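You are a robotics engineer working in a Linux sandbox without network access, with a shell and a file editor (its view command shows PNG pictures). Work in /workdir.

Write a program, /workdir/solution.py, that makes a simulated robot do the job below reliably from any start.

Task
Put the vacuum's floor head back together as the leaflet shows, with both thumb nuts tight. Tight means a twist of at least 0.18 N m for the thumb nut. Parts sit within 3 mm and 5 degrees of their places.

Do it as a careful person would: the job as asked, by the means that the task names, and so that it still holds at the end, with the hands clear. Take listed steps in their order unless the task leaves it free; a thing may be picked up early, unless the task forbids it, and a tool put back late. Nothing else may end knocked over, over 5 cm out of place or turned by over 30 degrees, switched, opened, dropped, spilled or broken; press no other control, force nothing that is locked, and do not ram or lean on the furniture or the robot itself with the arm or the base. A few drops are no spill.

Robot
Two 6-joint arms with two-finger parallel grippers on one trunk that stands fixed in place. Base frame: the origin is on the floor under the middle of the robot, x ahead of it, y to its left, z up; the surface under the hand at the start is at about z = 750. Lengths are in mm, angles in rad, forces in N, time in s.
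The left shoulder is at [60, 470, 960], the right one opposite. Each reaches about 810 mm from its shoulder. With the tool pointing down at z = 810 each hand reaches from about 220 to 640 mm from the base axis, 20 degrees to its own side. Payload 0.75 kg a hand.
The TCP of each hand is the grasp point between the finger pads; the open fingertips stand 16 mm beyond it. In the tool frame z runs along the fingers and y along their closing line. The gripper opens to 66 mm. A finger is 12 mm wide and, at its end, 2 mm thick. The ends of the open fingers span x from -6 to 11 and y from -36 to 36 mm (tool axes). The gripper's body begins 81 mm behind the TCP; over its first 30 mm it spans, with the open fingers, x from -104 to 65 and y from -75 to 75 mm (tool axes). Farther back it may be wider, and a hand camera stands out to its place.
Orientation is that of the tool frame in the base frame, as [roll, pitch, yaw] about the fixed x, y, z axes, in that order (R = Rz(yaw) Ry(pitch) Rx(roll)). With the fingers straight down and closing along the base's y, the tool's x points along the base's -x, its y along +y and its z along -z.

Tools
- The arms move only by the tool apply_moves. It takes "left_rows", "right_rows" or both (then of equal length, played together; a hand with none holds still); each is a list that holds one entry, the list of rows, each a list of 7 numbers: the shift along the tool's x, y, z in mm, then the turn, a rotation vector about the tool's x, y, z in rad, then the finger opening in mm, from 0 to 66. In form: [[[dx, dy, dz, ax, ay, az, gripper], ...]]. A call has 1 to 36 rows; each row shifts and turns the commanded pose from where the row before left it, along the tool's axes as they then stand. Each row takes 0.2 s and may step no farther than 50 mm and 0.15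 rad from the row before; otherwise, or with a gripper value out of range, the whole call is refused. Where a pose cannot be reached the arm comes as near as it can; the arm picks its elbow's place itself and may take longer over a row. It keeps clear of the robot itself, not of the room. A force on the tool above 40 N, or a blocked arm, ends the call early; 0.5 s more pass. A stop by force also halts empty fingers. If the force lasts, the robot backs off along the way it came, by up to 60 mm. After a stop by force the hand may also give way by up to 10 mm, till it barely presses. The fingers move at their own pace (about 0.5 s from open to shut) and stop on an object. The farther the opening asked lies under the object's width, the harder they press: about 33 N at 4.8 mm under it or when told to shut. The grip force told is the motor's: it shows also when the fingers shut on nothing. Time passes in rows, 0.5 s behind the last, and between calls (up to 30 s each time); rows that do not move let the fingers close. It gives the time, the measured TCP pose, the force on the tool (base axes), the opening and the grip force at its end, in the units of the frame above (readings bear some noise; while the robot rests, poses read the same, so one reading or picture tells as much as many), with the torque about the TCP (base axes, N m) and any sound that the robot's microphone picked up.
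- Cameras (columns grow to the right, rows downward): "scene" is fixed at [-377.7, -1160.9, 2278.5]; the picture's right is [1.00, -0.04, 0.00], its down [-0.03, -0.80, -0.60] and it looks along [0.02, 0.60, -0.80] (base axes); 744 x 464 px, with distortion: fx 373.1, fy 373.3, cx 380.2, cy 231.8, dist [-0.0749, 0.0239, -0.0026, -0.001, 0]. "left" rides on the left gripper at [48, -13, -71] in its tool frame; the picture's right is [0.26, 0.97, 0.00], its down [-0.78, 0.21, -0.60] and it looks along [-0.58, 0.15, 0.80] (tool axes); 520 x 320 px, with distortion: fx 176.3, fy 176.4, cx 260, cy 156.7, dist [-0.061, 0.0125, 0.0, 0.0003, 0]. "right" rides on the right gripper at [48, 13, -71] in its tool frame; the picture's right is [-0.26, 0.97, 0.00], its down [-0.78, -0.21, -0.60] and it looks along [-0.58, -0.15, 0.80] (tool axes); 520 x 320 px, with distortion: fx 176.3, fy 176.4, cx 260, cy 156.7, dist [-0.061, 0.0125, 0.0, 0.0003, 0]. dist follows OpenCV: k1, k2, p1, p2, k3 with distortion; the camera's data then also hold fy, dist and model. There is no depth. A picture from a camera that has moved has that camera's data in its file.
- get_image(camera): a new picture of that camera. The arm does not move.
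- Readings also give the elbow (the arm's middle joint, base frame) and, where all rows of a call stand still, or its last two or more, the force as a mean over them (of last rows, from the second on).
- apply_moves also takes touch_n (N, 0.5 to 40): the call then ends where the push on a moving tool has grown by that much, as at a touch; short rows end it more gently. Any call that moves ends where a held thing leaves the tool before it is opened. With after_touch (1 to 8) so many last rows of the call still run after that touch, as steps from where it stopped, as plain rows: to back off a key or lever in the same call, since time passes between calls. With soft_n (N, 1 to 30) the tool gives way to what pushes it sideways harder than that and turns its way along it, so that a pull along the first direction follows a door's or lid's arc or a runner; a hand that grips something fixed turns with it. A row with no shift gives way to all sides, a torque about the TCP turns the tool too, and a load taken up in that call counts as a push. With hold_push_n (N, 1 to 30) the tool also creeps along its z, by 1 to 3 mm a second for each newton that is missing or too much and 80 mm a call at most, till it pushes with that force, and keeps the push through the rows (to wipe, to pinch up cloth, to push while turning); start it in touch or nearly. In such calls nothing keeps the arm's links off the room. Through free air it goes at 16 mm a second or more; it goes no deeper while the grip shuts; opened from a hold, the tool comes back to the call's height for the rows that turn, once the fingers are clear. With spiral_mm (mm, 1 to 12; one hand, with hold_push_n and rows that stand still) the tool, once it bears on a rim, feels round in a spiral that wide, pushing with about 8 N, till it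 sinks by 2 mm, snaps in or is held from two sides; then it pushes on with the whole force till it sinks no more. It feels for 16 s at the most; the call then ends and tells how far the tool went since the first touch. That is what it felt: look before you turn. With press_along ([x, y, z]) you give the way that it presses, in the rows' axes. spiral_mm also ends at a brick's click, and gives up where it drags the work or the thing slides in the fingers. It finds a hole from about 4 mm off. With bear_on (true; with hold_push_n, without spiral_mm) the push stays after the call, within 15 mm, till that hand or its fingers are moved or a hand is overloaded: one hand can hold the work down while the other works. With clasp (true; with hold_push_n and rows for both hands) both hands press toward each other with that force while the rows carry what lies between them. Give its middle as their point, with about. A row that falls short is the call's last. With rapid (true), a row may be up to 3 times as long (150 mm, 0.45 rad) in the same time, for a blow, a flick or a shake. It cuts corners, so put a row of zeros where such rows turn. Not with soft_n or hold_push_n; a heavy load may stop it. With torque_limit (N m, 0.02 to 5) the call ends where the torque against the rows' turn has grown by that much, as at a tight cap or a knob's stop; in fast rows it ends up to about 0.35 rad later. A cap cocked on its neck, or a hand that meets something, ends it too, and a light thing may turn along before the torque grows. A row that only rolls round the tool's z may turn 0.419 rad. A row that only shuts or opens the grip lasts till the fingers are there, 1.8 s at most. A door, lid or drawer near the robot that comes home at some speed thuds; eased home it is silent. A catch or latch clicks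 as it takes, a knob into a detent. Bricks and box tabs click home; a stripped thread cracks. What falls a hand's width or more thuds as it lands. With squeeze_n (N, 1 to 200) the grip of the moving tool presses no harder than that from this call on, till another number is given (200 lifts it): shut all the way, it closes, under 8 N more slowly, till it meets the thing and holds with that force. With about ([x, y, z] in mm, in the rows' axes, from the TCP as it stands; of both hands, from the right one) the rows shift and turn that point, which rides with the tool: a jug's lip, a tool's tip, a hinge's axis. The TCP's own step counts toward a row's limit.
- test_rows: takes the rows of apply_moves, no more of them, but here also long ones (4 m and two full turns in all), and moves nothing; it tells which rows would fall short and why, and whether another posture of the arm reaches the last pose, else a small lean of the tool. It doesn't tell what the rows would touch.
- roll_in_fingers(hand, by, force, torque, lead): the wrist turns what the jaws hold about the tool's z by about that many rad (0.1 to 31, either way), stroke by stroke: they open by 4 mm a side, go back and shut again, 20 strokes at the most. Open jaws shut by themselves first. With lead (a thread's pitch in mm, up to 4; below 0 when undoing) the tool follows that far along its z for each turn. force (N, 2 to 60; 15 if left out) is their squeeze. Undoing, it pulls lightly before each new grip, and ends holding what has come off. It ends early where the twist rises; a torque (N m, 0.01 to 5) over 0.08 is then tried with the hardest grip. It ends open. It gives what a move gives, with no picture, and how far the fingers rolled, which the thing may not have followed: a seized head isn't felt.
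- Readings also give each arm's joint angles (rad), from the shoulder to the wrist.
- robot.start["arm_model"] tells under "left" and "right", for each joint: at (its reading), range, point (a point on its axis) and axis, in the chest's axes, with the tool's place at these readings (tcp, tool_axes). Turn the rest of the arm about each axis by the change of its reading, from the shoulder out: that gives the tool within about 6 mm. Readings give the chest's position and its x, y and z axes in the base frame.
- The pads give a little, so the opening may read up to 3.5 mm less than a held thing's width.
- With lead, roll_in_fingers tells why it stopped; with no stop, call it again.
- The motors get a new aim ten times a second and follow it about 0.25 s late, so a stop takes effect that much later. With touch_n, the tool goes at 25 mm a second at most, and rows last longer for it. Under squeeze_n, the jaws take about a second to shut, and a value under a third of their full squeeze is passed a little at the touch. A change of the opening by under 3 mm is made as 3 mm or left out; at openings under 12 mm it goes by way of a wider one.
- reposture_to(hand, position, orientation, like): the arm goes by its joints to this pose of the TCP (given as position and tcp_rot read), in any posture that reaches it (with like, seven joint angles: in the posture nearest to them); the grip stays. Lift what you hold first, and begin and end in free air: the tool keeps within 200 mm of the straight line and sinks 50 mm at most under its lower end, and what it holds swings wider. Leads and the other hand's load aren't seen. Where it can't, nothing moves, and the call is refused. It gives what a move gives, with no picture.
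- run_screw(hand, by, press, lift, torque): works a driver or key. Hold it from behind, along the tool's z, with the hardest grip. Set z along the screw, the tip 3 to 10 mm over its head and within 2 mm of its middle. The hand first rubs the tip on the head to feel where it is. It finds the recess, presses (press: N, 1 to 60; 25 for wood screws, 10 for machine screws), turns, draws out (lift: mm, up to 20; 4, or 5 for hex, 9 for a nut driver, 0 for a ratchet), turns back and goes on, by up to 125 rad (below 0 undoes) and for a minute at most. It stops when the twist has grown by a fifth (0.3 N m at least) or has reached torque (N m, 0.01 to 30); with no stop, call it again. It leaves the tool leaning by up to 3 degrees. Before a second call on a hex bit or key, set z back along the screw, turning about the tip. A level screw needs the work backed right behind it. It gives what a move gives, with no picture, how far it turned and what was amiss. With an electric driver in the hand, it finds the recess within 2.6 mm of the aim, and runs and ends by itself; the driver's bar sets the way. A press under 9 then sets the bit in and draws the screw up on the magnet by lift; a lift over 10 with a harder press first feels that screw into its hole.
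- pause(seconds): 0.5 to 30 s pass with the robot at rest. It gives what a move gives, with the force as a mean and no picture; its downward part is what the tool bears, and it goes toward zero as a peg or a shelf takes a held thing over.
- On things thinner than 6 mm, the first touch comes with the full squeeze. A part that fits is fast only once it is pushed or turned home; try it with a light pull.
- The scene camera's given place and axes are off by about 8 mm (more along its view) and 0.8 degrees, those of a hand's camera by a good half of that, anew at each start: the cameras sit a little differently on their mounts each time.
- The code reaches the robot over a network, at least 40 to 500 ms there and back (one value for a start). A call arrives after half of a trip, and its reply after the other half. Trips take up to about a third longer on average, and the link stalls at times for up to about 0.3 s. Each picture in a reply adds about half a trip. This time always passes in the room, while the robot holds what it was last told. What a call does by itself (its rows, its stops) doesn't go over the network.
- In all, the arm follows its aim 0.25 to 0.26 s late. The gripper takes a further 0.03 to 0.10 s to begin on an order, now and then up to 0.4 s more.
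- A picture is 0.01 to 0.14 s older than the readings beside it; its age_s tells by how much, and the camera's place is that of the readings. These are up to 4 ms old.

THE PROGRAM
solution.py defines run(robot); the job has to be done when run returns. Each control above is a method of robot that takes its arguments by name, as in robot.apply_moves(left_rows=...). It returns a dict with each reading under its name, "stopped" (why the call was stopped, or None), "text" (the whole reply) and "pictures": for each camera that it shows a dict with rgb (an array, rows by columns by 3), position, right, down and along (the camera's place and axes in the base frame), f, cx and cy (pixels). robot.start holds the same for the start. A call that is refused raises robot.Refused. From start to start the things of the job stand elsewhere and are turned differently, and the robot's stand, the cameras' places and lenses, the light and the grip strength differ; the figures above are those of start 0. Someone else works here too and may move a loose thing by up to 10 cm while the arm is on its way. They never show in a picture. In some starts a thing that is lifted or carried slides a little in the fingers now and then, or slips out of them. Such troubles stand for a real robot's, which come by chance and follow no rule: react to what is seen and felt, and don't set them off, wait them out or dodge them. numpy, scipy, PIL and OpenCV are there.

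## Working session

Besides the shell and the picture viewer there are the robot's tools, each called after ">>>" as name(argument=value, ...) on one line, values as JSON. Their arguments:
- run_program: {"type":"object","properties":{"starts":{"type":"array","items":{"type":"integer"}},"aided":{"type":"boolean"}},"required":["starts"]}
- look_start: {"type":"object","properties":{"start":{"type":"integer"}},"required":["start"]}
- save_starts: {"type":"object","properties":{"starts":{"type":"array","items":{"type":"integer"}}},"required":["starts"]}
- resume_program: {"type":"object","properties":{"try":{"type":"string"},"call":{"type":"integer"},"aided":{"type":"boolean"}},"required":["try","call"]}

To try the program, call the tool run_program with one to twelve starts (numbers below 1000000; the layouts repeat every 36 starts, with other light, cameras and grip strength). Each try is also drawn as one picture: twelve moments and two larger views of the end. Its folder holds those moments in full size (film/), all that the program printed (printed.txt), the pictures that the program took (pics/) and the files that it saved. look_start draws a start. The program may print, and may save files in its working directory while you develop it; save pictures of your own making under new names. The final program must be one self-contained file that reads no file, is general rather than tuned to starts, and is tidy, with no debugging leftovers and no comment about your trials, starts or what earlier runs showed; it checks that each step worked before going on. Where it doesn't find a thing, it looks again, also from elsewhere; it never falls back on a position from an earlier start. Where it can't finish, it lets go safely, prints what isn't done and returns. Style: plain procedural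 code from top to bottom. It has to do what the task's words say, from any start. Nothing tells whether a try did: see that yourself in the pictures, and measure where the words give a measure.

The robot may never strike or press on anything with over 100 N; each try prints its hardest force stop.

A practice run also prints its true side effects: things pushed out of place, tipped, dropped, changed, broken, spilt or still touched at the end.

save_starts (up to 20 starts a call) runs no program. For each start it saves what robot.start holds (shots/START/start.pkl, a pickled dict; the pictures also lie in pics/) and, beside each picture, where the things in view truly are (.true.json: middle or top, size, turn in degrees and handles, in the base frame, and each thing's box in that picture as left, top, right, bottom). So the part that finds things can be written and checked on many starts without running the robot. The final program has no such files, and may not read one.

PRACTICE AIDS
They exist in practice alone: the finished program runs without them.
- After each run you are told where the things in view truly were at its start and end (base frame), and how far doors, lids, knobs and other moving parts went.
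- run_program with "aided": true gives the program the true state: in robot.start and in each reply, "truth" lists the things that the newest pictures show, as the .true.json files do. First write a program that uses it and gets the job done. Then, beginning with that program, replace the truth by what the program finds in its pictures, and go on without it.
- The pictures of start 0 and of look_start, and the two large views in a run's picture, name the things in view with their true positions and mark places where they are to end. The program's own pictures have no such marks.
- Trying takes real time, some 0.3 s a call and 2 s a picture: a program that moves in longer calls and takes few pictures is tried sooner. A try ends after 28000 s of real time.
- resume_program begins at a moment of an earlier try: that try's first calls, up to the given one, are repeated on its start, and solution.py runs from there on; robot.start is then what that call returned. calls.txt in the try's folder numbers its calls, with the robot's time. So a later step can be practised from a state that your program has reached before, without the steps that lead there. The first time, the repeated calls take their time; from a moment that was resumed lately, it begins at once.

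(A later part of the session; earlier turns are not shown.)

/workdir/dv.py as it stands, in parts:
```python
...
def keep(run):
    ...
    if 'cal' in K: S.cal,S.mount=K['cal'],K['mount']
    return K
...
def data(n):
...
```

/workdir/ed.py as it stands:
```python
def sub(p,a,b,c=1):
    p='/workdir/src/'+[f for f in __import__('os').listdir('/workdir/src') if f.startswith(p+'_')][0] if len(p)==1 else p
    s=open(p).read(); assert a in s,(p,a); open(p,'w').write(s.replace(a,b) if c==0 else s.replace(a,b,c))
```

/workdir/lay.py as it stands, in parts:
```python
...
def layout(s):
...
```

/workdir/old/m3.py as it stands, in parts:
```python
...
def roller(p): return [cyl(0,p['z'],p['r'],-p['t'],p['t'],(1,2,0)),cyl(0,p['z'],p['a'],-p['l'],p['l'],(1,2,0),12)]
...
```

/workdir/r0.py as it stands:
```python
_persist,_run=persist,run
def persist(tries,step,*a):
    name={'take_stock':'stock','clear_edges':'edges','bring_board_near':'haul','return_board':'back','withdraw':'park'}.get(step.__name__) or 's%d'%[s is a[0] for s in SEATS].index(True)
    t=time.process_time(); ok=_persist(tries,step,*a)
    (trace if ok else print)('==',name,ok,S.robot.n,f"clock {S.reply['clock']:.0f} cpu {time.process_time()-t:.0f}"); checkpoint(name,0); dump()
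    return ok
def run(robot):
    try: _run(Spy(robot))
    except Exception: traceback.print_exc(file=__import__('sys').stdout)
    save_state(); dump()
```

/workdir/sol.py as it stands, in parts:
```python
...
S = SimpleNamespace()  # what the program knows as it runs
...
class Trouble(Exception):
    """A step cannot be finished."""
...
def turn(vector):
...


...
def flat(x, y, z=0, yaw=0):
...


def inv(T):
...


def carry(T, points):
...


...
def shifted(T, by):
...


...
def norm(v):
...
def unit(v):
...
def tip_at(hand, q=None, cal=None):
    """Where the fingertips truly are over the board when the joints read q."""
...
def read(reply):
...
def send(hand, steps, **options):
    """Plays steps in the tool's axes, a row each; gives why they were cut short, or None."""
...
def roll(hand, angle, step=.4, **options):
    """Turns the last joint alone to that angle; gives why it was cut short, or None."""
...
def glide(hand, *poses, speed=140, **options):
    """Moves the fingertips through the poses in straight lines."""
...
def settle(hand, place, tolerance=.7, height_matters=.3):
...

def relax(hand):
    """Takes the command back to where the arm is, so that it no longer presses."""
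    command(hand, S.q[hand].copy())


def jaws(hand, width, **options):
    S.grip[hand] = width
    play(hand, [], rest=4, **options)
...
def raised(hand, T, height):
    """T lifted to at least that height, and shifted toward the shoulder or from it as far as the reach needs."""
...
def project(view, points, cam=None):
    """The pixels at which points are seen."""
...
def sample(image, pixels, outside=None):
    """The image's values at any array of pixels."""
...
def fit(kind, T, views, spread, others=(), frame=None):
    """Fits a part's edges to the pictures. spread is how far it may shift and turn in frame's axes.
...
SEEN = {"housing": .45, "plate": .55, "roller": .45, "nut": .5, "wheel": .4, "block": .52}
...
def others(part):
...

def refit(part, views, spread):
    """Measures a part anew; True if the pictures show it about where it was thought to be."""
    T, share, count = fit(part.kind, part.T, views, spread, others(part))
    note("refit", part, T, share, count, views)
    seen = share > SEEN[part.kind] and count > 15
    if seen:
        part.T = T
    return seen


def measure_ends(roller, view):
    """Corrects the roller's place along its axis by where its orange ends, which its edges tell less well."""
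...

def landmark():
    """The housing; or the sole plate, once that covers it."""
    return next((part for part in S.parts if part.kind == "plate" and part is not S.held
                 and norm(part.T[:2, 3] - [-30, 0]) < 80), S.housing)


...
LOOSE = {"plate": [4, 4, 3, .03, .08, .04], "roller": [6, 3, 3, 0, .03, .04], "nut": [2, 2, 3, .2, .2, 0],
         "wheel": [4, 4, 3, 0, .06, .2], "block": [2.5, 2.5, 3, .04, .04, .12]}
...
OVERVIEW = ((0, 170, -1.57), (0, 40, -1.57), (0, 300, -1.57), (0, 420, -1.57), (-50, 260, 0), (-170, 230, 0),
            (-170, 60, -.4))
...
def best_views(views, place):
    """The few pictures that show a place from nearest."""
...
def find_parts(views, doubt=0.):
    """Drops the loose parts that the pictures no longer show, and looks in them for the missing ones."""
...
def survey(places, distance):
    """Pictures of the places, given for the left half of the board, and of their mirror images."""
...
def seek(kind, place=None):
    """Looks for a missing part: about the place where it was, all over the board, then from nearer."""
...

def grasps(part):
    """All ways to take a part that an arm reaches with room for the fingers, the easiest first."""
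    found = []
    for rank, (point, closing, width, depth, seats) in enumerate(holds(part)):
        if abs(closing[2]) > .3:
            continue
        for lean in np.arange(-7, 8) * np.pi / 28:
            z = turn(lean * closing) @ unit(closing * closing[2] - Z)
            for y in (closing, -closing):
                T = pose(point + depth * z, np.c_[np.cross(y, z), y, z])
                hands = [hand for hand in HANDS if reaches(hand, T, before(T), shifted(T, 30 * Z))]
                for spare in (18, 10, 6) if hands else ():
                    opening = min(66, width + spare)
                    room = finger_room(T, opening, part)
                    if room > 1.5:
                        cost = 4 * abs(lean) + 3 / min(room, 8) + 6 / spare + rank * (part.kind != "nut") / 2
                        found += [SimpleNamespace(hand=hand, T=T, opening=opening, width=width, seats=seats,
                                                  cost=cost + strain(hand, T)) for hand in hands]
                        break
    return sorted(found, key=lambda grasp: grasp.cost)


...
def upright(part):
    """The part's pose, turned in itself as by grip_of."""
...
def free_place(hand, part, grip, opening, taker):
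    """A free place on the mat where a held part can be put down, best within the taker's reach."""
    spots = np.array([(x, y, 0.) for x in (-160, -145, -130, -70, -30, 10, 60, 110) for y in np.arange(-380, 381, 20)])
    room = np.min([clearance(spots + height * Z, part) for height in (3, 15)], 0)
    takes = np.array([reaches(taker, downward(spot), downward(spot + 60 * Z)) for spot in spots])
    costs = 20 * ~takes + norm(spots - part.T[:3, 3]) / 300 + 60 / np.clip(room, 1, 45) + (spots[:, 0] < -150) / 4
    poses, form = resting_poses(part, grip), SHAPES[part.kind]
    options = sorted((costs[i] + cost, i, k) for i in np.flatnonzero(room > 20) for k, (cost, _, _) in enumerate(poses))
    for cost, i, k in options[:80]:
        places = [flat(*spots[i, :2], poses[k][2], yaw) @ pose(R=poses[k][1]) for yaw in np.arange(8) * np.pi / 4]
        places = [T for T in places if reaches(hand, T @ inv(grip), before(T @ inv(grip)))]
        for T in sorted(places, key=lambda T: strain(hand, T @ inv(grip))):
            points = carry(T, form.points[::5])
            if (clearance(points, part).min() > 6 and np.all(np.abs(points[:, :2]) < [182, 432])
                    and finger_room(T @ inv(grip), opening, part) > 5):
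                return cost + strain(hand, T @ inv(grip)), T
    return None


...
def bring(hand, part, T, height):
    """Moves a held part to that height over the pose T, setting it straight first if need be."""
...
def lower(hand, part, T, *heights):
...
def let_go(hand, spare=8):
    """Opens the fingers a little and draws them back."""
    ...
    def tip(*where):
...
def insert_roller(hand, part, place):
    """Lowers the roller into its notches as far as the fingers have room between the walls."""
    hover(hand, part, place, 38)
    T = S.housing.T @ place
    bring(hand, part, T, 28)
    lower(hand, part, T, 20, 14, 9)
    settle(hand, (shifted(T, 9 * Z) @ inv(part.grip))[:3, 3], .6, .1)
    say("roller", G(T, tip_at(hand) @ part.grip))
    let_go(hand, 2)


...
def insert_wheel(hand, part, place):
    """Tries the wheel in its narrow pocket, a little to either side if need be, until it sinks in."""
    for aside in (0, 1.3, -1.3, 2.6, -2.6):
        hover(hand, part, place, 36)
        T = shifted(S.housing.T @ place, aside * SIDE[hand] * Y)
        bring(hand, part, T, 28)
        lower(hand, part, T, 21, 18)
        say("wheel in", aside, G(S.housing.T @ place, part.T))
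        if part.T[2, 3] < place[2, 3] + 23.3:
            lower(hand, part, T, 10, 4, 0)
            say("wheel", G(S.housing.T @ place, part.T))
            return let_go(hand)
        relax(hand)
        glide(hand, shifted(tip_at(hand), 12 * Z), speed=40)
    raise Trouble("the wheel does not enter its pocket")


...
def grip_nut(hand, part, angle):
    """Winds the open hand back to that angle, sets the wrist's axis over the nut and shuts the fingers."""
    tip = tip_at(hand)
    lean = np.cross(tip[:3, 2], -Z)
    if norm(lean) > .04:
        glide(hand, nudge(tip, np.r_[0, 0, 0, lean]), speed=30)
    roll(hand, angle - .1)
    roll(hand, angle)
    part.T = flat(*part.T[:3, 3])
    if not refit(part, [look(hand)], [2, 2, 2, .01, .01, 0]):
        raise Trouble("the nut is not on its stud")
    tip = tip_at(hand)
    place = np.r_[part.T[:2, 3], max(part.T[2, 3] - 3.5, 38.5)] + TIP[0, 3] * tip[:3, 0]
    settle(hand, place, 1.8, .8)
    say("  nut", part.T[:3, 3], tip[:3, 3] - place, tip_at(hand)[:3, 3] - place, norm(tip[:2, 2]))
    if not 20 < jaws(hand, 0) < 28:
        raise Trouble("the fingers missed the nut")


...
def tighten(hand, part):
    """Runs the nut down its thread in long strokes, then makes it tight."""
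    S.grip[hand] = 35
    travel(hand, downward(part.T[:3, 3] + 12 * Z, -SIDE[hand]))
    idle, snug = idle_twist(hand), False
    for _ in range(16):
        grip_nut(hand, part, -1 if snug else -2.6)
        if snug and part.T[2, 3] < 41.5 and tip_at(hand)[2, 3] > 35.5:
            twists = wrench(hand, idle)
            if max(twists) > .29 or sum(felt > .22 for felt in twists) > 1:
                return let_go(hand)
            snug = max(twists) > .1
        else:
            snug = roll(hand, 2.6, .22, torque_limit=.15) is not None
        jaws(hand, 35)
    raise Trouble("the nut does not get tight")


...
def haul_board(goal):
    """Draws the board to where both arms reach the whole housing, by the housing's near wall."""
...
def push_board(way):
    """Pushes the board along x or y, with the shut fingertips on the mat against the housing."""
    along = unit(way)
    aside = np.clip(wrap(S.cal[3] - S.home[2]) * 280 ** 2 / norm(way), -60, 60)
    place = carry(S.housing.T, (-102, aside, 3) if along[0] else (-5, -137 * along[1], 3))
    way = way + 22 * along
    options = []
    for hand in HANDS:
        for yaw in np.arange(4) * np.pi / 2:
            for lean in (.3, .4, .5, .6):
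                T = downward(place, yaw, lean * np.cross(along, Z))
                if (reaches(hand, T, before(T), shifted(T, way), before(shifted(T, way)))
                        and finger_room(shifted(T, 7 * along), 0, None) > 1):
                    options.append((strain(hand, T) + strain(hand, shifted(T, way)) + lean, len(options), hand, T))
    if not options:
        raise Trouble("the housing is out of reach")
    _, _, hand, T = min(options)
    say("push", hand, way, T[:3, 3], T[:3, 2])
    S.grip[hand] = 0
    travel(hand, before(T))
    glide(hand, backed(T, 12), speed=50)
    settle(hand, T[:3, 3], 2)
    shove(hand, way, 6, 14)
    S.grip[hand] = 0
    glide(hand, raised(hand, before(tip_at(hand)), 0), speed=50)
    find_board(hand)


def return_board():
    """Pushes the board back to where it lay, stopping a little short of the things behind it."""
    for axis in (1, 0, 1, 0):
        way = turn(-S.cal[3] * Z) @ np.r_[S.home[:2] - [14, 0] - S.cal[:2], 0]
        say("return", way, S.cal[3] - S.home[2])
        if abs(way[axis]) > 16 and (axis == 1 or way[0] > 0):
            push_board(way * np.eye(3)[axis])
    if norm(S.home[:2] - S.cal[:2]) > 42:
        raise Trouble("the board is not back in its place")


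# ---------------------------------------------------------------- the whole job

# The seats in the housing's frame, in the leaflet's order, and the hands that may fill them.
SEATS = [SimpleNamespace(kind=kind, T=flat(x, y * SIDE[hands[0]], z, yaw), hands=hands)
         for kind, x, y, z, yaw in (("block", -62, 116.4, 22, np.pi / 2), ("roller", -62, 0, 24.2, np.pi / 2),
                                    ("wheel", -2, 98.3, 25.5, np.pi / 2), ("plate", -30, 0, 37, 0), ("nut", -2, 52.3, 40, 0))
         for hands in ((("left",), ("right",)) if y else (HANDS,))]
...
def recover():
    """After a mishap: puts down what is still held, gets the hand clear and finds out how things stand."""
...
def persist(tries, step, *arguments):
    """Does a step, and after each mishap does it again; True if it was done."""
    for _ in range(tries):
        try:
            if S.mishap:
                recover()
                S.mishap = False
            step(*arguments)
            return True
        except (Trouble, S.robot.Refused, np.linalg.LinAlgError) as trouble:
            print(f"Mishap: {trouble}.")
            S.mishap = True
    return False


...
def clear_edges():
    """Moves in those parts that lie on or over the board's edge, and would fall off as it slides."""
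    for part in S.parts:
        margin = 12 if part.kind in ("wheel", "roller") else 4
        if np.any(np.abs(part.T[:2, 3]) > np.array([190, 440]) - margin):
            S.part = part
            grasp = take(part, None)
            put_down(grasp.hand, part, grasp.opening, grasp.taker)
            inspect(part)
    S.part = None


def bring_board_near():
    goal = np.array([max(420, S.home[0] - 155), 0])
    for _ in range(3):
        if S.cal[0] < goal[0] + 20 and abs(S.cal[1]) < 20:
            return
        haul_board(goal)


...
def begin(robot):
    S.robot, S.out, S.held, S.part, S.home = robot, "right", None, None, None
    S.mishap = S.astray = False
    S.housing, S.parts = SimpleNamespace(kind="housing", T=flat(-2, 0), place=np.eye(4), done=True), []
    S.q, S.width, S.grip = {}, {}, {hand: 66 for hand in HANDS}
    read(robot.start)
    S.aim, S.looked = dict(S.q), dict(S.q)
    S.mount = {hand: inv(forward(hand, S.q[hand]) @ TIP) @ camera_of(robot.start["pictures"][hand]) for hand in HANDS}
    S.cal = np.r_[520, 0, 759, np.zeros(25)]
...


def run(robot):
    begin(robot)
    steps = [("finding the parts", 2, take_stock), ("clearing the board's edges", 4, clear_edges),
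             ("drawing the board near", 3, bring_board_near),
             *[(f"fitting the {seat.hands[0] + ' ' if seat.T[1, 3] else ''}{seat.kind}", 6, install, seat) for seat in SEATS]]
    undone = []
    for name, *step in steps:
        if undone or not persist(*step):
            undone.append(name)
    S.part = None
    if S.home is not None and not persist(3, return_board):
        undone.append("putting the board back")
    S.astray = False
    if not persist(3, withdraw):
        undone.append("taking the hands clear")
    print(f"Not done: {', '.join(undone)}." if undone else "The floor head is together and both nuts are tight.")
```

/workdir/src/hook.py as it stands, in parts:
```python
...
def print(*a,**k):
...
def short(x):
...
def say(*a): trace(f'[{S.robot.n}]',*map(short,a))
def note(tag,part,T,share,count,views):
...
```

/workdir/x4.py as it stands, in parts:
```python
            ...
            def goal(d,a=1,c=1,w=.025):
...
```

```bash
cd /workdir && cat > e2.py <<'E'
from ed import sub
s=open('src/e_find.py').read()
a=s.index('def refit'); b=s.index('def landmark')
s=s[:a]+'''def measure_ends(roller, views):
    """Corrects the roller's place along its axis by where its orange ends, which its edges tell less well."""
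    T, shifts = upright(roller), np.arange(-30, 30.1, .25)
    across = np.array([.5, 1, 1.5, 2, 5, 10])
    scores = []
    for view in views:
        eye = carry(inv(T), view.cam[:3, 3])
        lines = np.array([13.7 * turn(a * X) @ unit(eye * [0, 1, 1]) for a in (-.3, 0, .3)])
        for end in (-1, 1):
            along = shifts[:, None] + end * (103.2 + np.r_[-across, across])
            pixels = project(view, carry(T, along[..., None] * X + lines[:, None, None]))
            if end * eye[0] < 95 and sample(view.free, pixels[:, len(shifts) // 2], 0).min() > .99:
                colour = sample(view.smooth, pixels)
                orange = (colour[..., 1] - colour[..., 2]).max(0)
                scores.append(orange[:, :len(across)].mean(1) - orange[:, len(across):].mean(1))
    found = [shifts[score.argmax()] for score in scores if score.max() > 15]
    say("ends", found, [score.max() for score in scores])
    if found:
        roller.T = T @ flat(np.median(found), 0)


def refit(part, views, spread):
    """Measures a part anew; True if the pictures show it about where it was thought to be."""
    T, share, count = fit(part.kind, part.T, views, spread, others(part))
    if share < SEEN[part.kind] + .15:
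        farther = fit(part.kind, part.T, views, 3 * np.array(spread), others(part))
        T, share, count = farther if farther[1] > max(share, SEEN[part.kind]) + .05 else (T, share, count)
    note("refit", part, T, share, count, views)
    seen = share > SEEN[part.kind] and count > 15
    if seen:
        part.T = T
        if part.kind == "roller":
            measure_ends(part, views)
    return seen


'''+s[b:]
open('src/e_find.py','w').write(s)
E
python e2.py; cat > t29.py <<'E'
from dv import *
import sol
for n in range(36,72):
    V,T=data(n); r=[p for p in T if p.kind=='roller'][0]; true=r.T.copy()
    vs=best_views([v for v in V if v.located],true[:3,3])
    r.T,share,count=fit('roller',true,vs,[2,2,1,.02,.02,.05]); e0=(inv(true)@r.T)[0,3]
    r.T=r.T@flat(12,0); out=[]
    sol.say=lambda *a:out.append(a)
    measure_ends(r,vs); print(n,f'{share:.2f} {e0:.1f} -> {(inv(true)@r.T)[0,3]:.1f}',np.array(out[0][1])+12+e0,np.round(out[0][2]))
E
python t29.py
```

```text
36 0.75 0.7 -> 0.7 [0.67 0.17 0.17 2.92 0.67] [35. 33. 65. 22. 55.]
37 0.73 0.8 -> 0.6 [1.09 0.34 0.34 0.84 0.59] [60. 58. 65. 55. 43.]
38 0.79 0.2 -> -0.0 [-0.29 -0.54  0.46 -0.04  1.21] [65. 80. 51. 51. 42.]
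39 0.81 -0.5 -> -0.9 [ 0.46 -0.54 -1.29 -2.79] [68. 69. 49. 26.]
40 0.78 -0.8 -> -0.6 [-0.57 -0.07 -0.07 -1.57 -1.82] [45. 48. 52. 35. 46.]
41 0.68 0.2 -> 0.4 [ 0.45  0.45  0.95 -2.8 ] [65. 46. 28. 15.]
42 0.79 -0.9 -> -0.5 [-0.39 -0.14 -0.64 -2.14] [72. 50. 52. 48.]
43 0.69 -0.0 -> 0.7 [0.25 1.25 0.75] [66. 59. 51.  6.]
44 0.53 -0.2 -> 1.1 [0.3  1.05 1.05] [63. 62. 57.]
45 0.58 0.5 -> 0.5 [0.54 0.54] [58. 45.  9.]
46 0.69 -0.1 -> -0.1 [-0.06  0.19 -0.56] [48. 47. 34.]
47 0.69 0.0 -> 0.8 [0.75] [41.]
48 0.74 0.3 -> 0.3 [ 0.35 -0.15  0.6  -0.15  4.1 ] [68. 41. 68. 50. 19. 12.]
49 0.68 0.2 -> 0.0 [ 0.17 -0.33 -0.08  2.92] [33. 46. 36. 20. 13.]
50 0.64 -0.7 -> -0.2 [ 0.05 -0.95 -0.2 ] [49. 21. 23.  9.]
51 0.62 0.4 -> 0.4 [ 0.42  0.17  0.67 -0.08  1.92] [53. 47. 42. 55. 37.]
52 0.60 0.2 -> 0.4 [0.15 0.65] [47. 20. 13.]
53 0.73 -0.7 -> -1.0 [-0.22 -0.97 -0.97 -2.72] [72. 68. 52. 41.]
54 0.68 -0.7 -> -2.0 [ 0.35 -0.9  -3.15 -3.4 ] [42. 55. 34. 20.]
55 0.74 -0.4 -> -0.4 [ 0.14 -0.86 -3.11  0.39] [57. 40. 30. 54.]
56 0.65 0.1 -> 0.3 [ 0.59  1.84  0.34 -0.66  0.09] [50. 46. 24. 28. 34.]
57 0.72 0.7 -> 0.4 [ 0.44 -0.31  0.44 -0.06  1.44  3.19] [38. 32. 32. 57. 23. 16.]
58 0.77 0.2 -> 0.3 [0.19 0.44] [35. 50.]
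59 0.16 0.3 -> 12.3 [] [1. 1. 2. 1. 1.]
60 0.75 0.6 -> 0.6 [ 1.39  0.64  0.14  0.64 -1.61] [43. 49. 52. 51. 35.]
61 0.79 0.1 -> 0.3 [0.35 0.35 1.6 ] [58. 53. 57. 12.]
62 0.71 -0.3 -> 0.5 [ 0.46 -0.04 -4.29  0.71  0.46] [50. 58. 29. 50. 52.  9.]
63 0.71 -0.1 -> 0.2 [-0.85  2.15  0.9  -1.85  0.15] [53. 44. 56. 49. 34.]
64 0.69 1.3 -> 0.5 [1.78 0.28 3.03 0.53 0.28] [58. 53. 55. 39. 38.]
65 0.81 -0.4 -> -0.2 [ 0.6   0.1  -0.4  -0.15 -1.65] [59. 62. 56. 64. 46.]
66 0.73 -0.3 -> -0.5 [-0.03 -1.03  0.22 -3.03] [67. 49. 58. 26. 12.]
67 0.75 -0.0 -> -0.7 [ 0.7  -0.05 -1.3  -3.3 ] [40. 58. 43. 29.]
68 0.72 0.7 -> -0.1 [-1.09  0.91] [45. 53.]
69 0.61 0.8 -> 1.1 [ 1.56  0.56 -0.94  1.56  1.06] [50. 61. 46. 40. 30.]
70 0.66 -1.1 -> -1.1 [-1.08 -1.58 -0.83] [53. 48. 43.]
71 0.70 -1.2 -> -1.2 [-0.44 -1.19 -1.44 -0.44 -2.94] [62. 74. 58. 45. 46.]
```

```bash
cd /workdir && cat > e3.py <<'E'
from ed import sub
sub('e','''    scores = []
    for view in views:
        eye''','''    scores = np.zeros(len(shifts))
    for view in views:
        eye''')
sub('e','''                scores.append(orange[:, :len(across)].mean(1) - orange[:, len(across):].mean(1))
    found = [shifts[score.argmax()] for score in scores if score.max() > 15]
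    say("ends", found, [score.max() for score in scores])
    if found:
        roller.T = T @ flat(np.median(found), 0)
''','''                scores += orange[:, :len(across)].mean(1) - orange[:, len(across):].mean(1)
                say("    end", end, shifts[(orange[:, :6].mean(1) - orange[:, 6:].mean(1)).argmax()], eye)
    say("ends", shifts[scores.argmax()], scores.max())
    if scores.max() > 25:
        roller.T = T @ flat(shifts[scores > .85 * scores.max()].mean(), 0)
''')
sub('e','"roller": .45,','"roller": .5,')
sub('j','''        seek(part.kind, place)
    elif part.kind == "roller":
        measure_ends(part, views[-1])
''','''        seek(part.kind, place)
''')
sub('f','''            part.T, share, count = fit(kind, part.T, seeing, LOOSE[kind], others(part), part.T)
''','''            part.T, share, count = fit(kind, part.T, seeing, LOOSE[kind], others(part), part.T)
            if kind == "roller":
                measure_ends(part, seeing)
''')
E
python e3.py; cat > t29.py <<'E'
from dv import *
import sol
E=[]
for n in range(36,72):
    V,T=data(n); r=[p for p in T if p.kind=='roller'][0]; true=r.T.copy()
    vs=best_views([v for v in V if v.located],true[:3,3])
    r.T,share,count=fit('roller',true,vs,[2,2,1,.02,.02,.05]); e0=(inv(true)@r.T)[0,3]
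    r.T=r.T@flat(12,0); out=[]
    sol.say=lambda *a:out.append(a)
    measure_ends(r,vs); E.append((inv(true)@r.T)[0,3])
print(np.round(E,1))
sol.say=print
def old(roller, view):
    along, T = np.arange(-120, 120.1, .25), upright(roller)
    points = np.stack(np.broadcast_arrays(along, [[-4], [0], [4]], [[13.1], [13.7], [13.1]]), -1)
    colour = sample(view.smooth, project(view, carry(T, points)))
    orange = (colour[..., 1] - colour[..., 2]).max(0)
    rise, along = orange[4:] - orange[:-4], along[2:-2]
    first, last = along[(rise * (along < -88)).argmax()], along[(rise * (along > 88)).argmin()]
    print('old',first+103.2,last-103.2,(T @ flat((first + last) / 2, 0))[:3,3])
K=keep('049_start76'); V=K['views']
for ids in ([26],[32,33],[36,37],[40,41],[44,45]):
    r=V[ids[0]].parts[0]; old(r,V[ids[-1]]); measure_ends(r,[V[i] for i in ids]); print(ids,r.T[:3,3])
E
python t29.py; tail -30 runs/049_start76/printed.txt | cut -c1-200 | grep -i -E "roller|true"
```

```text
[ 0.7  0.6 -0.2 -0.5 -0.6  0.4 -0.5  0.6  0.8  0.3 -0.3  1.3  0.3  0.  -0.3  0.5  0.  -0.7 -1.2 -0.4  0.3  0.3 -0.1 12.3  0.6  0.7 -0.   0.3  1.  -0.  -0.5 -0.2  0.3  0.6 -1.  -0.9]
old 1.7000000000000028 -0.9500000000000028 [-51.64 235.62  16.32]
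    end -1 2.0 [ 46.19   5.94 134.93]
ends 2.0 42.16682434082031
[26] [-52.75 236.81  16.32]
old 0.7000000000000028 -0.45000000000000284 [-62.89  -2.98  24.88]
    end -1 1.75 [ 33.43   5.55 167.88]
    end -1 0.0 [ -5.75  29.37 167.04]
    end 1 -0.75 [ -5.75  29.37 167.04]
ends 0.0 196.0468635559082
[32, 33] [-62.89  -3.23  24.88]
old 0.9500000000000028 -0.9500000000000028 [-62.92  -3.74  24.9 ]
    end -1 0.75 [ 29.09   3.63 173.7 ]
    end -1 0.25 [ -5.63  30.71 164.57]
    end 1 -0.5 [ -5.63  30.71 164.57]
ends 0.0 204.89496994018555
[36, 37] [-62.92  -3.61  24.9 ]
old 0.9500000000000028 -0.45000000000000284 [-62.93  -4.13  25.05]
    end -1 1.5 [ 30.6    2.64 167.31]
    end -1 0.5 [ -3.14  32.5  165.63]
    end 1 -0.5 [ -3.14  32.5  165.63]
ends 0.25 212.89396286010742
[40, 41] [-62.93  -4.    25.06]
old 1.2000000000000028 -0.20000000000000284 [-62.93  -3.78  24.95]
    end -1 1.5 [ 29.67   2.81 168.67]
    end -1 0.75 [ -5.4   33.42 164.8 ]
    end 1 -0.5 [ -5.4   33.42 164.8 ]
ends 0.25 195.6826400756836
[44, 45] [-62.93  -3.91  24.95]
[161] took roller left True [-0.5  0.5 -0.5] [-1.  9. -4.] width 30.8
[163]    held roller [ 0.7 -0.5 -1.1] [-4. -4.  1.] 0.78 112
[166]    held roller [ 0.  -0.3  0. ] [-1.  0.  0.] 0.85 112
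[170] roller [ -1.    2.3 -11.2] [-12. -10.  -2.]
[177]    refit roller [-0.1 -2.5  0.7] [ -3. -51.   6.] 0.82 302
[177] seat roller [ 0.1 -2.5  0.7] [-3. -0.  3.]
Mishap: there is no way to take the roller.
[185]    refit roller [-0.  -0.6  0. ] [ 6. -0.  1.] 0.81 296
[185] seat roller [ 0.1 -3.   0.7] [3. 0. 4.]
Mishap: there is no way to take the roller.
[193]    refit roller [-0.  -0.6  0.2] [  9. -41.   2.] 0.79 295
[193] seat roller [ 0.  -3.5  0.9] [11.  0.  6.]
Mishap: there is no way to take the roller.
[201]    refit roller [-0.   0.1 -0.1] [-1.  2. -0.] 0.81 295
[201] seat roller [ 0.1 -3.6  0.7] [10.  0.  6.]
Mishap: there is no way to take the roller.
[209]    refit roller [-0.   0.2 -0.1] [-4.  4. -2.] 0.82 295
[209] seat roller [ 0.1 -3.3  0.6] [6. 0. 4.]
Mishap: there is no way to take the roller.
[217]    refit roller [0.1 0.  0.1] [0. 1. 0.] 0.80 296
[217] seat roller [ 0.1 -3.4  0.7] [7. 0. 5.]
Mishap: there is no way to take the roller.
```

```bash
cd /workdir && for d in runs/051_start* runs/050_start*; do echo -n "${d#*start}: "; grep -E "wheel in|== s[34]" $d/trace.txt | sed -E 's/^\[[0-9]+\] wheel in ([-0-9.]+) \[ *([-0-9.]+) +([-0-9.]+) +([-0-9.]+) *\].*/\1(\3,\4)/; s/== s([34]).*/|/' | tr '\n' ' '; echo; done; grep -E "return|push|shove" runs/051_start8[5-9]/trace.txt | cut -d: -f2- | cut -c1-150
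```

```text
81: 0(-0.5,18.3) | 0(0.1,19.1) | 
82: 0(-0.3,18.2) | 0(0.4,18.4) | 
83: 0(-0.6,17.) | 0(2.3,25.1) 1.30(-0.2,24.7) -1.30(1.1,19.1) | 
84: 0(0.3,17.9) | 0(-0.1,18.) | 
85: 0(-0.2,17.) | 0(0.9,26.7) 1.30(-1.,17.9) | 
86: 0(-1.4,14.7) | 0(1.,25.9) 1.30(-0.5,19.) | 
87: 0(-1.4,25.6) 1.30(-1.4,25.2) -1.30(-3.3,25.1) 2.60(1.7,25.7) -2.60(-4.,25.3) 0(-0.3,16.4) | 0(2.1,25.8) 1.30(-0.5,19.1) | 
88: 0(-0.1,18.8) | 0(-0.8,17.) | 
89: 0(-0.5,18.5) | 0(0.8,25.1) 1.30(0.3,25.5) -1.30(2.6,24.6) 2.60(-1.2,24.9) -2.60(4.8,25.5) 0(0.1,18.) | 
90: 
91: 0(0.2,17.8) | 0(0.5,24.2) 1.30(-1.2,18.6) | 
92: 0(0.8,16.5) | 0(1.5,25.1) 1.30(-0.8,25.1) -1.30(3.1,25.6) 2.60(-2.,25.4) -2.60(3.3,25.4) 0(-0.2,16.5) | 
77: 0(-0.7,19.1) | 0(-0.1,18.3) | 
78: 0(-0.6,17.9) | 0(0.9,24.2) 1.30(-0.4,23.9) -1.30(1.4,17.6) | 
79: 0(0.5,17.8) | 0(0.7,23.9) 1.30(0.8,24.3) -1.30(1.9,24.2) 2.60(-1.8,18.8) | 
80: 
[92] shove 88 [-67.3 -40.   -0.8] [ 7. -4.  9.] [17. 19.  0.]
[514] return [53.55 32.77  0.  ] -0.01
[514] push right [ 0.   54.77  0.  ] [  -7.25 -137.94    3.  ] [ 0.    0.39 -0.92]
[526] shove 64 [-2.9 52.3 -1.1] [-5.  5.  4.] [ -8. -18.   5.]
[530] return [49.46 -8.32  0.  ] -0.01
[530] push left [71.46 -0.    0.  ] [-101.06  -13.46    3.  ] [ 0.39  0.   -0.92]
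[545] shove 80 [72.   1.5 -0.7] [-3.  4.  6.] [-16.   9.   6.]
[549] return [-15.12  -6.15   0.  ] 0.01
[549] return [-15.12  -6.15   0.  ] 0.01
[123] shove 144 [-116.   -54.2   -1.1] [ 8. -1.  1.] [17. -9.  2.]
[582] return [100.01  52.32   0.  ] 0.01
[582] push right [ 0.   74.32  0.  ] [  -9.91 -135.35    3.  ] [ 0.    0.39 -0.92]
[596] shove 80 [-0.1 68.  -2.2] [-7.  4. -9.] [-10. -20.   6.]
[600] return [92.85 -4.79  0.  ] 0.00
[600] push left [114.85  -0.     0.  ] [-101.62    5.62    3.  ] [ 0.39  0.   -0.92]
[620] shove 120 [108.2   4.4   1. ] [4. 6. 2.] [-21.  14.  10.]
[624] return [-4.32 -4.65  0.  ] -0.00
[624] return [-4.32 -4.65  0.  ] -0.00
[60] shove 88 [-63.1  43.3  -0.4] [-9.  1. -3.] [ 17. -19.   2.]
[724] return [ 38.31 -27.78   0.  ] 0.02
[724] push left [  0.   -49.78   0.  ] [ -7.75 136.52   3.  ] [ 0.   -0.39 -0.92]
[736] shove 56 [ -3.3 -45.   -1.5] [15.  3. -5.] [-11.  20.   5.]
[740] return [34.31  6.07  0.  ] 0.02
[740] push right [56.31  0.    0.  ] [-103.86   46.59    3.  ] [ 0.39  0.   -0.92]
[752] shove 56 [47.4 -5.4 -1.1] [ -3.   7. -17.] [-17. -13.   7.]
[756] return [1.19 6.19 0.  ] -0.02
[756] return [1.19 6.19 0.  ] -0.02
[117] shove 96 [-70.3 -46.   -0.5] [12. -7. 11.] [16. 18.  1.]
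[570] return [55.21 37.63  0.  ] -0.02
[570] push right [ 0.   59.63  0.  ] [  -5.59 -137.4     3.  ] [ 0.    0.39 -0.92]
[582] shove 64 [-3.5 49.7 -0.7] [-8.  6.  1.] [-12. -22.   7.]
[586] return [48.73 -0.94  0.  ] -0.01
[586] push left [70.73 -0.    0.  ] [-101.35  -20.22    3.  ] [ 0.39  0.   -0.92]
[600] shove 72 [61.   3.9 -0.4] [4. 6. 5.] [-17.  10.   5.]
[604] return [-3.99 -0.93  0.  ] 0.01
[604] return [-3.99 -0.93  0.  ] 0.01
[92] shove 56 [-44.4 -25.8   0. ] [ 0.  2. -7.] [9. 5. 4.]
[633] return [143.69  90.18   0.  ] -0.02
[633] push right [  0.   112.18   0.  ] [  -7.25 -137.83    3.  ] [ 0.    0.39 -0.92]
[655] shove 128 [  2.5 103.7  -0.2] [ -6.   7. -14.] [ -7. -21.   6.]
[659] return [133.46  -1.12   0.  ] -0.03
[659] push left [155.46  -0.     0.  ] [-102.05  -13.56    3.  ] [ 0.39  0.   -0.92]
[684] shove 160 [147.2  -2.1  -0.6] [ 1.  6. -8.] [-20.   9.   8.]
[688] return [ -3.   -13.06   0.  ] 0.19
[688] return [ -3.   -13.06   0.  ] 0.19
```

```bash
cd /workdir && cat > e4.py <<'E'
from ed import sub
sub('e','''                say("    end", end, shifts[(orange[:, :6].mean(1) - orange[:, 6:].mean(1)).argmax()], eye)
''','')
sub('e','(103.2 + np','(102.3 + np')
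# variety after mishaps
sub('g','''def grasps(part):
    """All ways to take a part that an arm reaches with room for the fingers, the easiest first."""
''','''def variety(count):
    """Random costs that grow with each mishap, so that a step is not tried the same way over and over."""
    return .4 * max(0, S.mishaps - 1) * np.random.default_rng(S.mishaps).random(count)


def grasps(part):
    """All ways to take a part that an arm reaches with room for the fingers, the easiest first."""
''')
sub('g','''    return sorted(found, key=lambda grasp: grasp.cost)''','''    for grasp, extra in zip(found, variety(len(found))):
        grasp.cost += 2 * extra
    return sorted(found, key=lambda grasp: grasp.cost)''')
sub('g','''    costs = 20 * ~takes + norm(spots - part.T[:3, 3]) / 300 + 60 / np.clip(room, 1, 45) + (spots[:, 0] < -150) / 4
''','''    costs = (20 * ~takes + norm(spots - part.T[:3, 3]) / 300 + 60 / np.clip(room, 1, 45) + (spots[:, 0] < -150) / 4
             + variety(len(spots)))
''')
# wheel
sub('h','''    for aside in (0, 1.3, -1.3, 2.6, -2.6):''','''    for aside in (.5, 1.5, -.5, .5, 2.5, -1.5):''')
sub('h','''        lower(hand, part, T, 21, 18)''','''        lower(hand, part, T, 26, 22, 19)''')
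sub('h','''        bring(hand, part, T, 28)
        lower(hand, part, T, 26''','''        bring(hand, part, T, 29)
        lower(hand, part, T, 26''')
# nut
sub('h','''    settle(hand, place, 1.8, .8)
''','''    if norm((place - tip[:3, 3])[:2]) > 4:
        glide(hand, raised(hand, tip, place[2] + 15), speed=30)
        settle(hand, place + 13 * Z, 1.8)
    settle(hand, place, 1.8, .8)
''')
sub('h','''            snug = roll(hand, 2.6, .22, torque_limit=.15) is not None
''','''            snug = roll(hand, 2.6, .18, torque_limit=.15) is not None
        if S.width[hand] < 20:  # the fingers have slid off the nut
            relax(hand)
            glide(hand, shifted(tip_at(hand), 18 * Z), speed=30)
''')
# board
s=open('src/i_board.py').read()
s=s[:s.index('def return_board')]+'''def return_board():
    """Pushes the board back in short stages, in which it cannot veer far, and stops a little short."""
    for _ in range(8):
        way = turn(-S.cal[3] * Z) @ np.r_[S.home[:2] - [14, 0] - S.cal[:2], 0]
        say("return", way, S.cal[3] - S.home[2])
        if abs(way[1]) > 18:
            push_board(way[1] * Y)
        elif way[0] > 16:
            push_board(way[0] / np.ceil(way[0] / 60) * X)
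        else:
            break
    if norm(S.home[:2] - S.cal[:2]) > 42:
        raise Trouble("the board is not back in its place")


'''
open('src/i_board.py','w').write(s)
sub('i','* 280 ** 2 / norm(way), -60, 60)','* 240 ** 2 / norm(way), -80, 80)')
# run
sub('j','''    for _ in range(tries):
        try:
            if S.mishap:
                recover()
                S.mishap = False
            step(*arguments)
            return True
        except (Trouble, S.robot.Refused, np.linalg.LinAlgError) as trouble:
            print(f"Mishap: {trouble}.")
            S.mishap = True
''','''    for _ in range(tries):
        try:
            if S.upset:
                recover()
                S.upset = False
            step(*arguments)
            S.mishaps = 0
            return True
        except (Trouble, S.robot.Refused, np.linalg.LinAlgError) as trouble:
            print(f"Mishap: {trouble}.")
            S.upset, S.mishaps = True, S.mishaps + 1
''')
sub('j','S.mishap = S.astray = False','S.upset, S.astray, S.mishaps = False, False, 0')
sub('j','''> np.array([190, 440]) - margin):''','''> np.array([190, 440]) - margin) and grasps(part):''')
sub('j','''        if S.cal[0] < goal[0] + 20 and abs(S.cal[1]) < 20:
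            return
        haul_board(goal)
''','''        if S.cal[0] > goal[0] + 20 or abs(S.cal[1]) > 20:
            haul_board(goal)
    find_parts(survey(OVERVIEW, 290))
''')
sub('j','''def bring_board_near():
''','''def bring_board_near():
    """Slides the board into both arms' reach, and sees where that has left the parts that roll."""
''')
s=open('src/j_run.py').read()
s=s[:s.index('def run(robot)')]+'''def run(robot):
    begin(robot)
    ready, undone = persist(2, take_stock), []
    if ready:
        persist(5, clear_edges)
        ready = persist(4, bring_board_near)
    for seat in SEATS:
        ready = ready and persist(8, install, seat)
        if not ready:
            undone.append(f"fitting the {seat.hands[0] + ' ' if seat.T[1, 3] else ''}{seat.kind}")
    S.part = None
    if S.home is not None and not persist(4, return_board):
        undone.append("putting the board back")
    S.astray = False
    if not persist(3, withdraw):
        undone.append("taking the hands clear")
    print(f"Not done: {', '.join(undone)}." if undone else "The floor head is together and both nuts are tight.")
'''
open('src/j_run.py','w').write(s)
sub('j','''    relax(hand)
    if S.held is None:
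        let_go(hand)
''','''    relax(hand)
    if S.held is None:
        let_go(hand)
    elif S.mishaps > 9:  # as a last resort it is set down right where it is
        send(hand, [[*-5 * tip_at(hand)[2, :3], 0, 0, 0]] * 36, touch_n=3)
        let_go(hand)
''')
E
python e4.py; grep -n "S.mishap\b" src/*.py *.py | grep -v "^sol\|^solution\|^e4"; ./mk r0.py && sed -n 1,12p src/j_run.py >/dev/null; python - <<'E'
import subprocess
print(subprocess.run('python -m pyflakes sol.py',shell=True,capture_output=True,text=True))
E
```

```text
CompletedProcess(args='python -m pyflakes sol.py', returncode=1, stdout='', stderr='
python3.13: No module named pyflakes\n')
```

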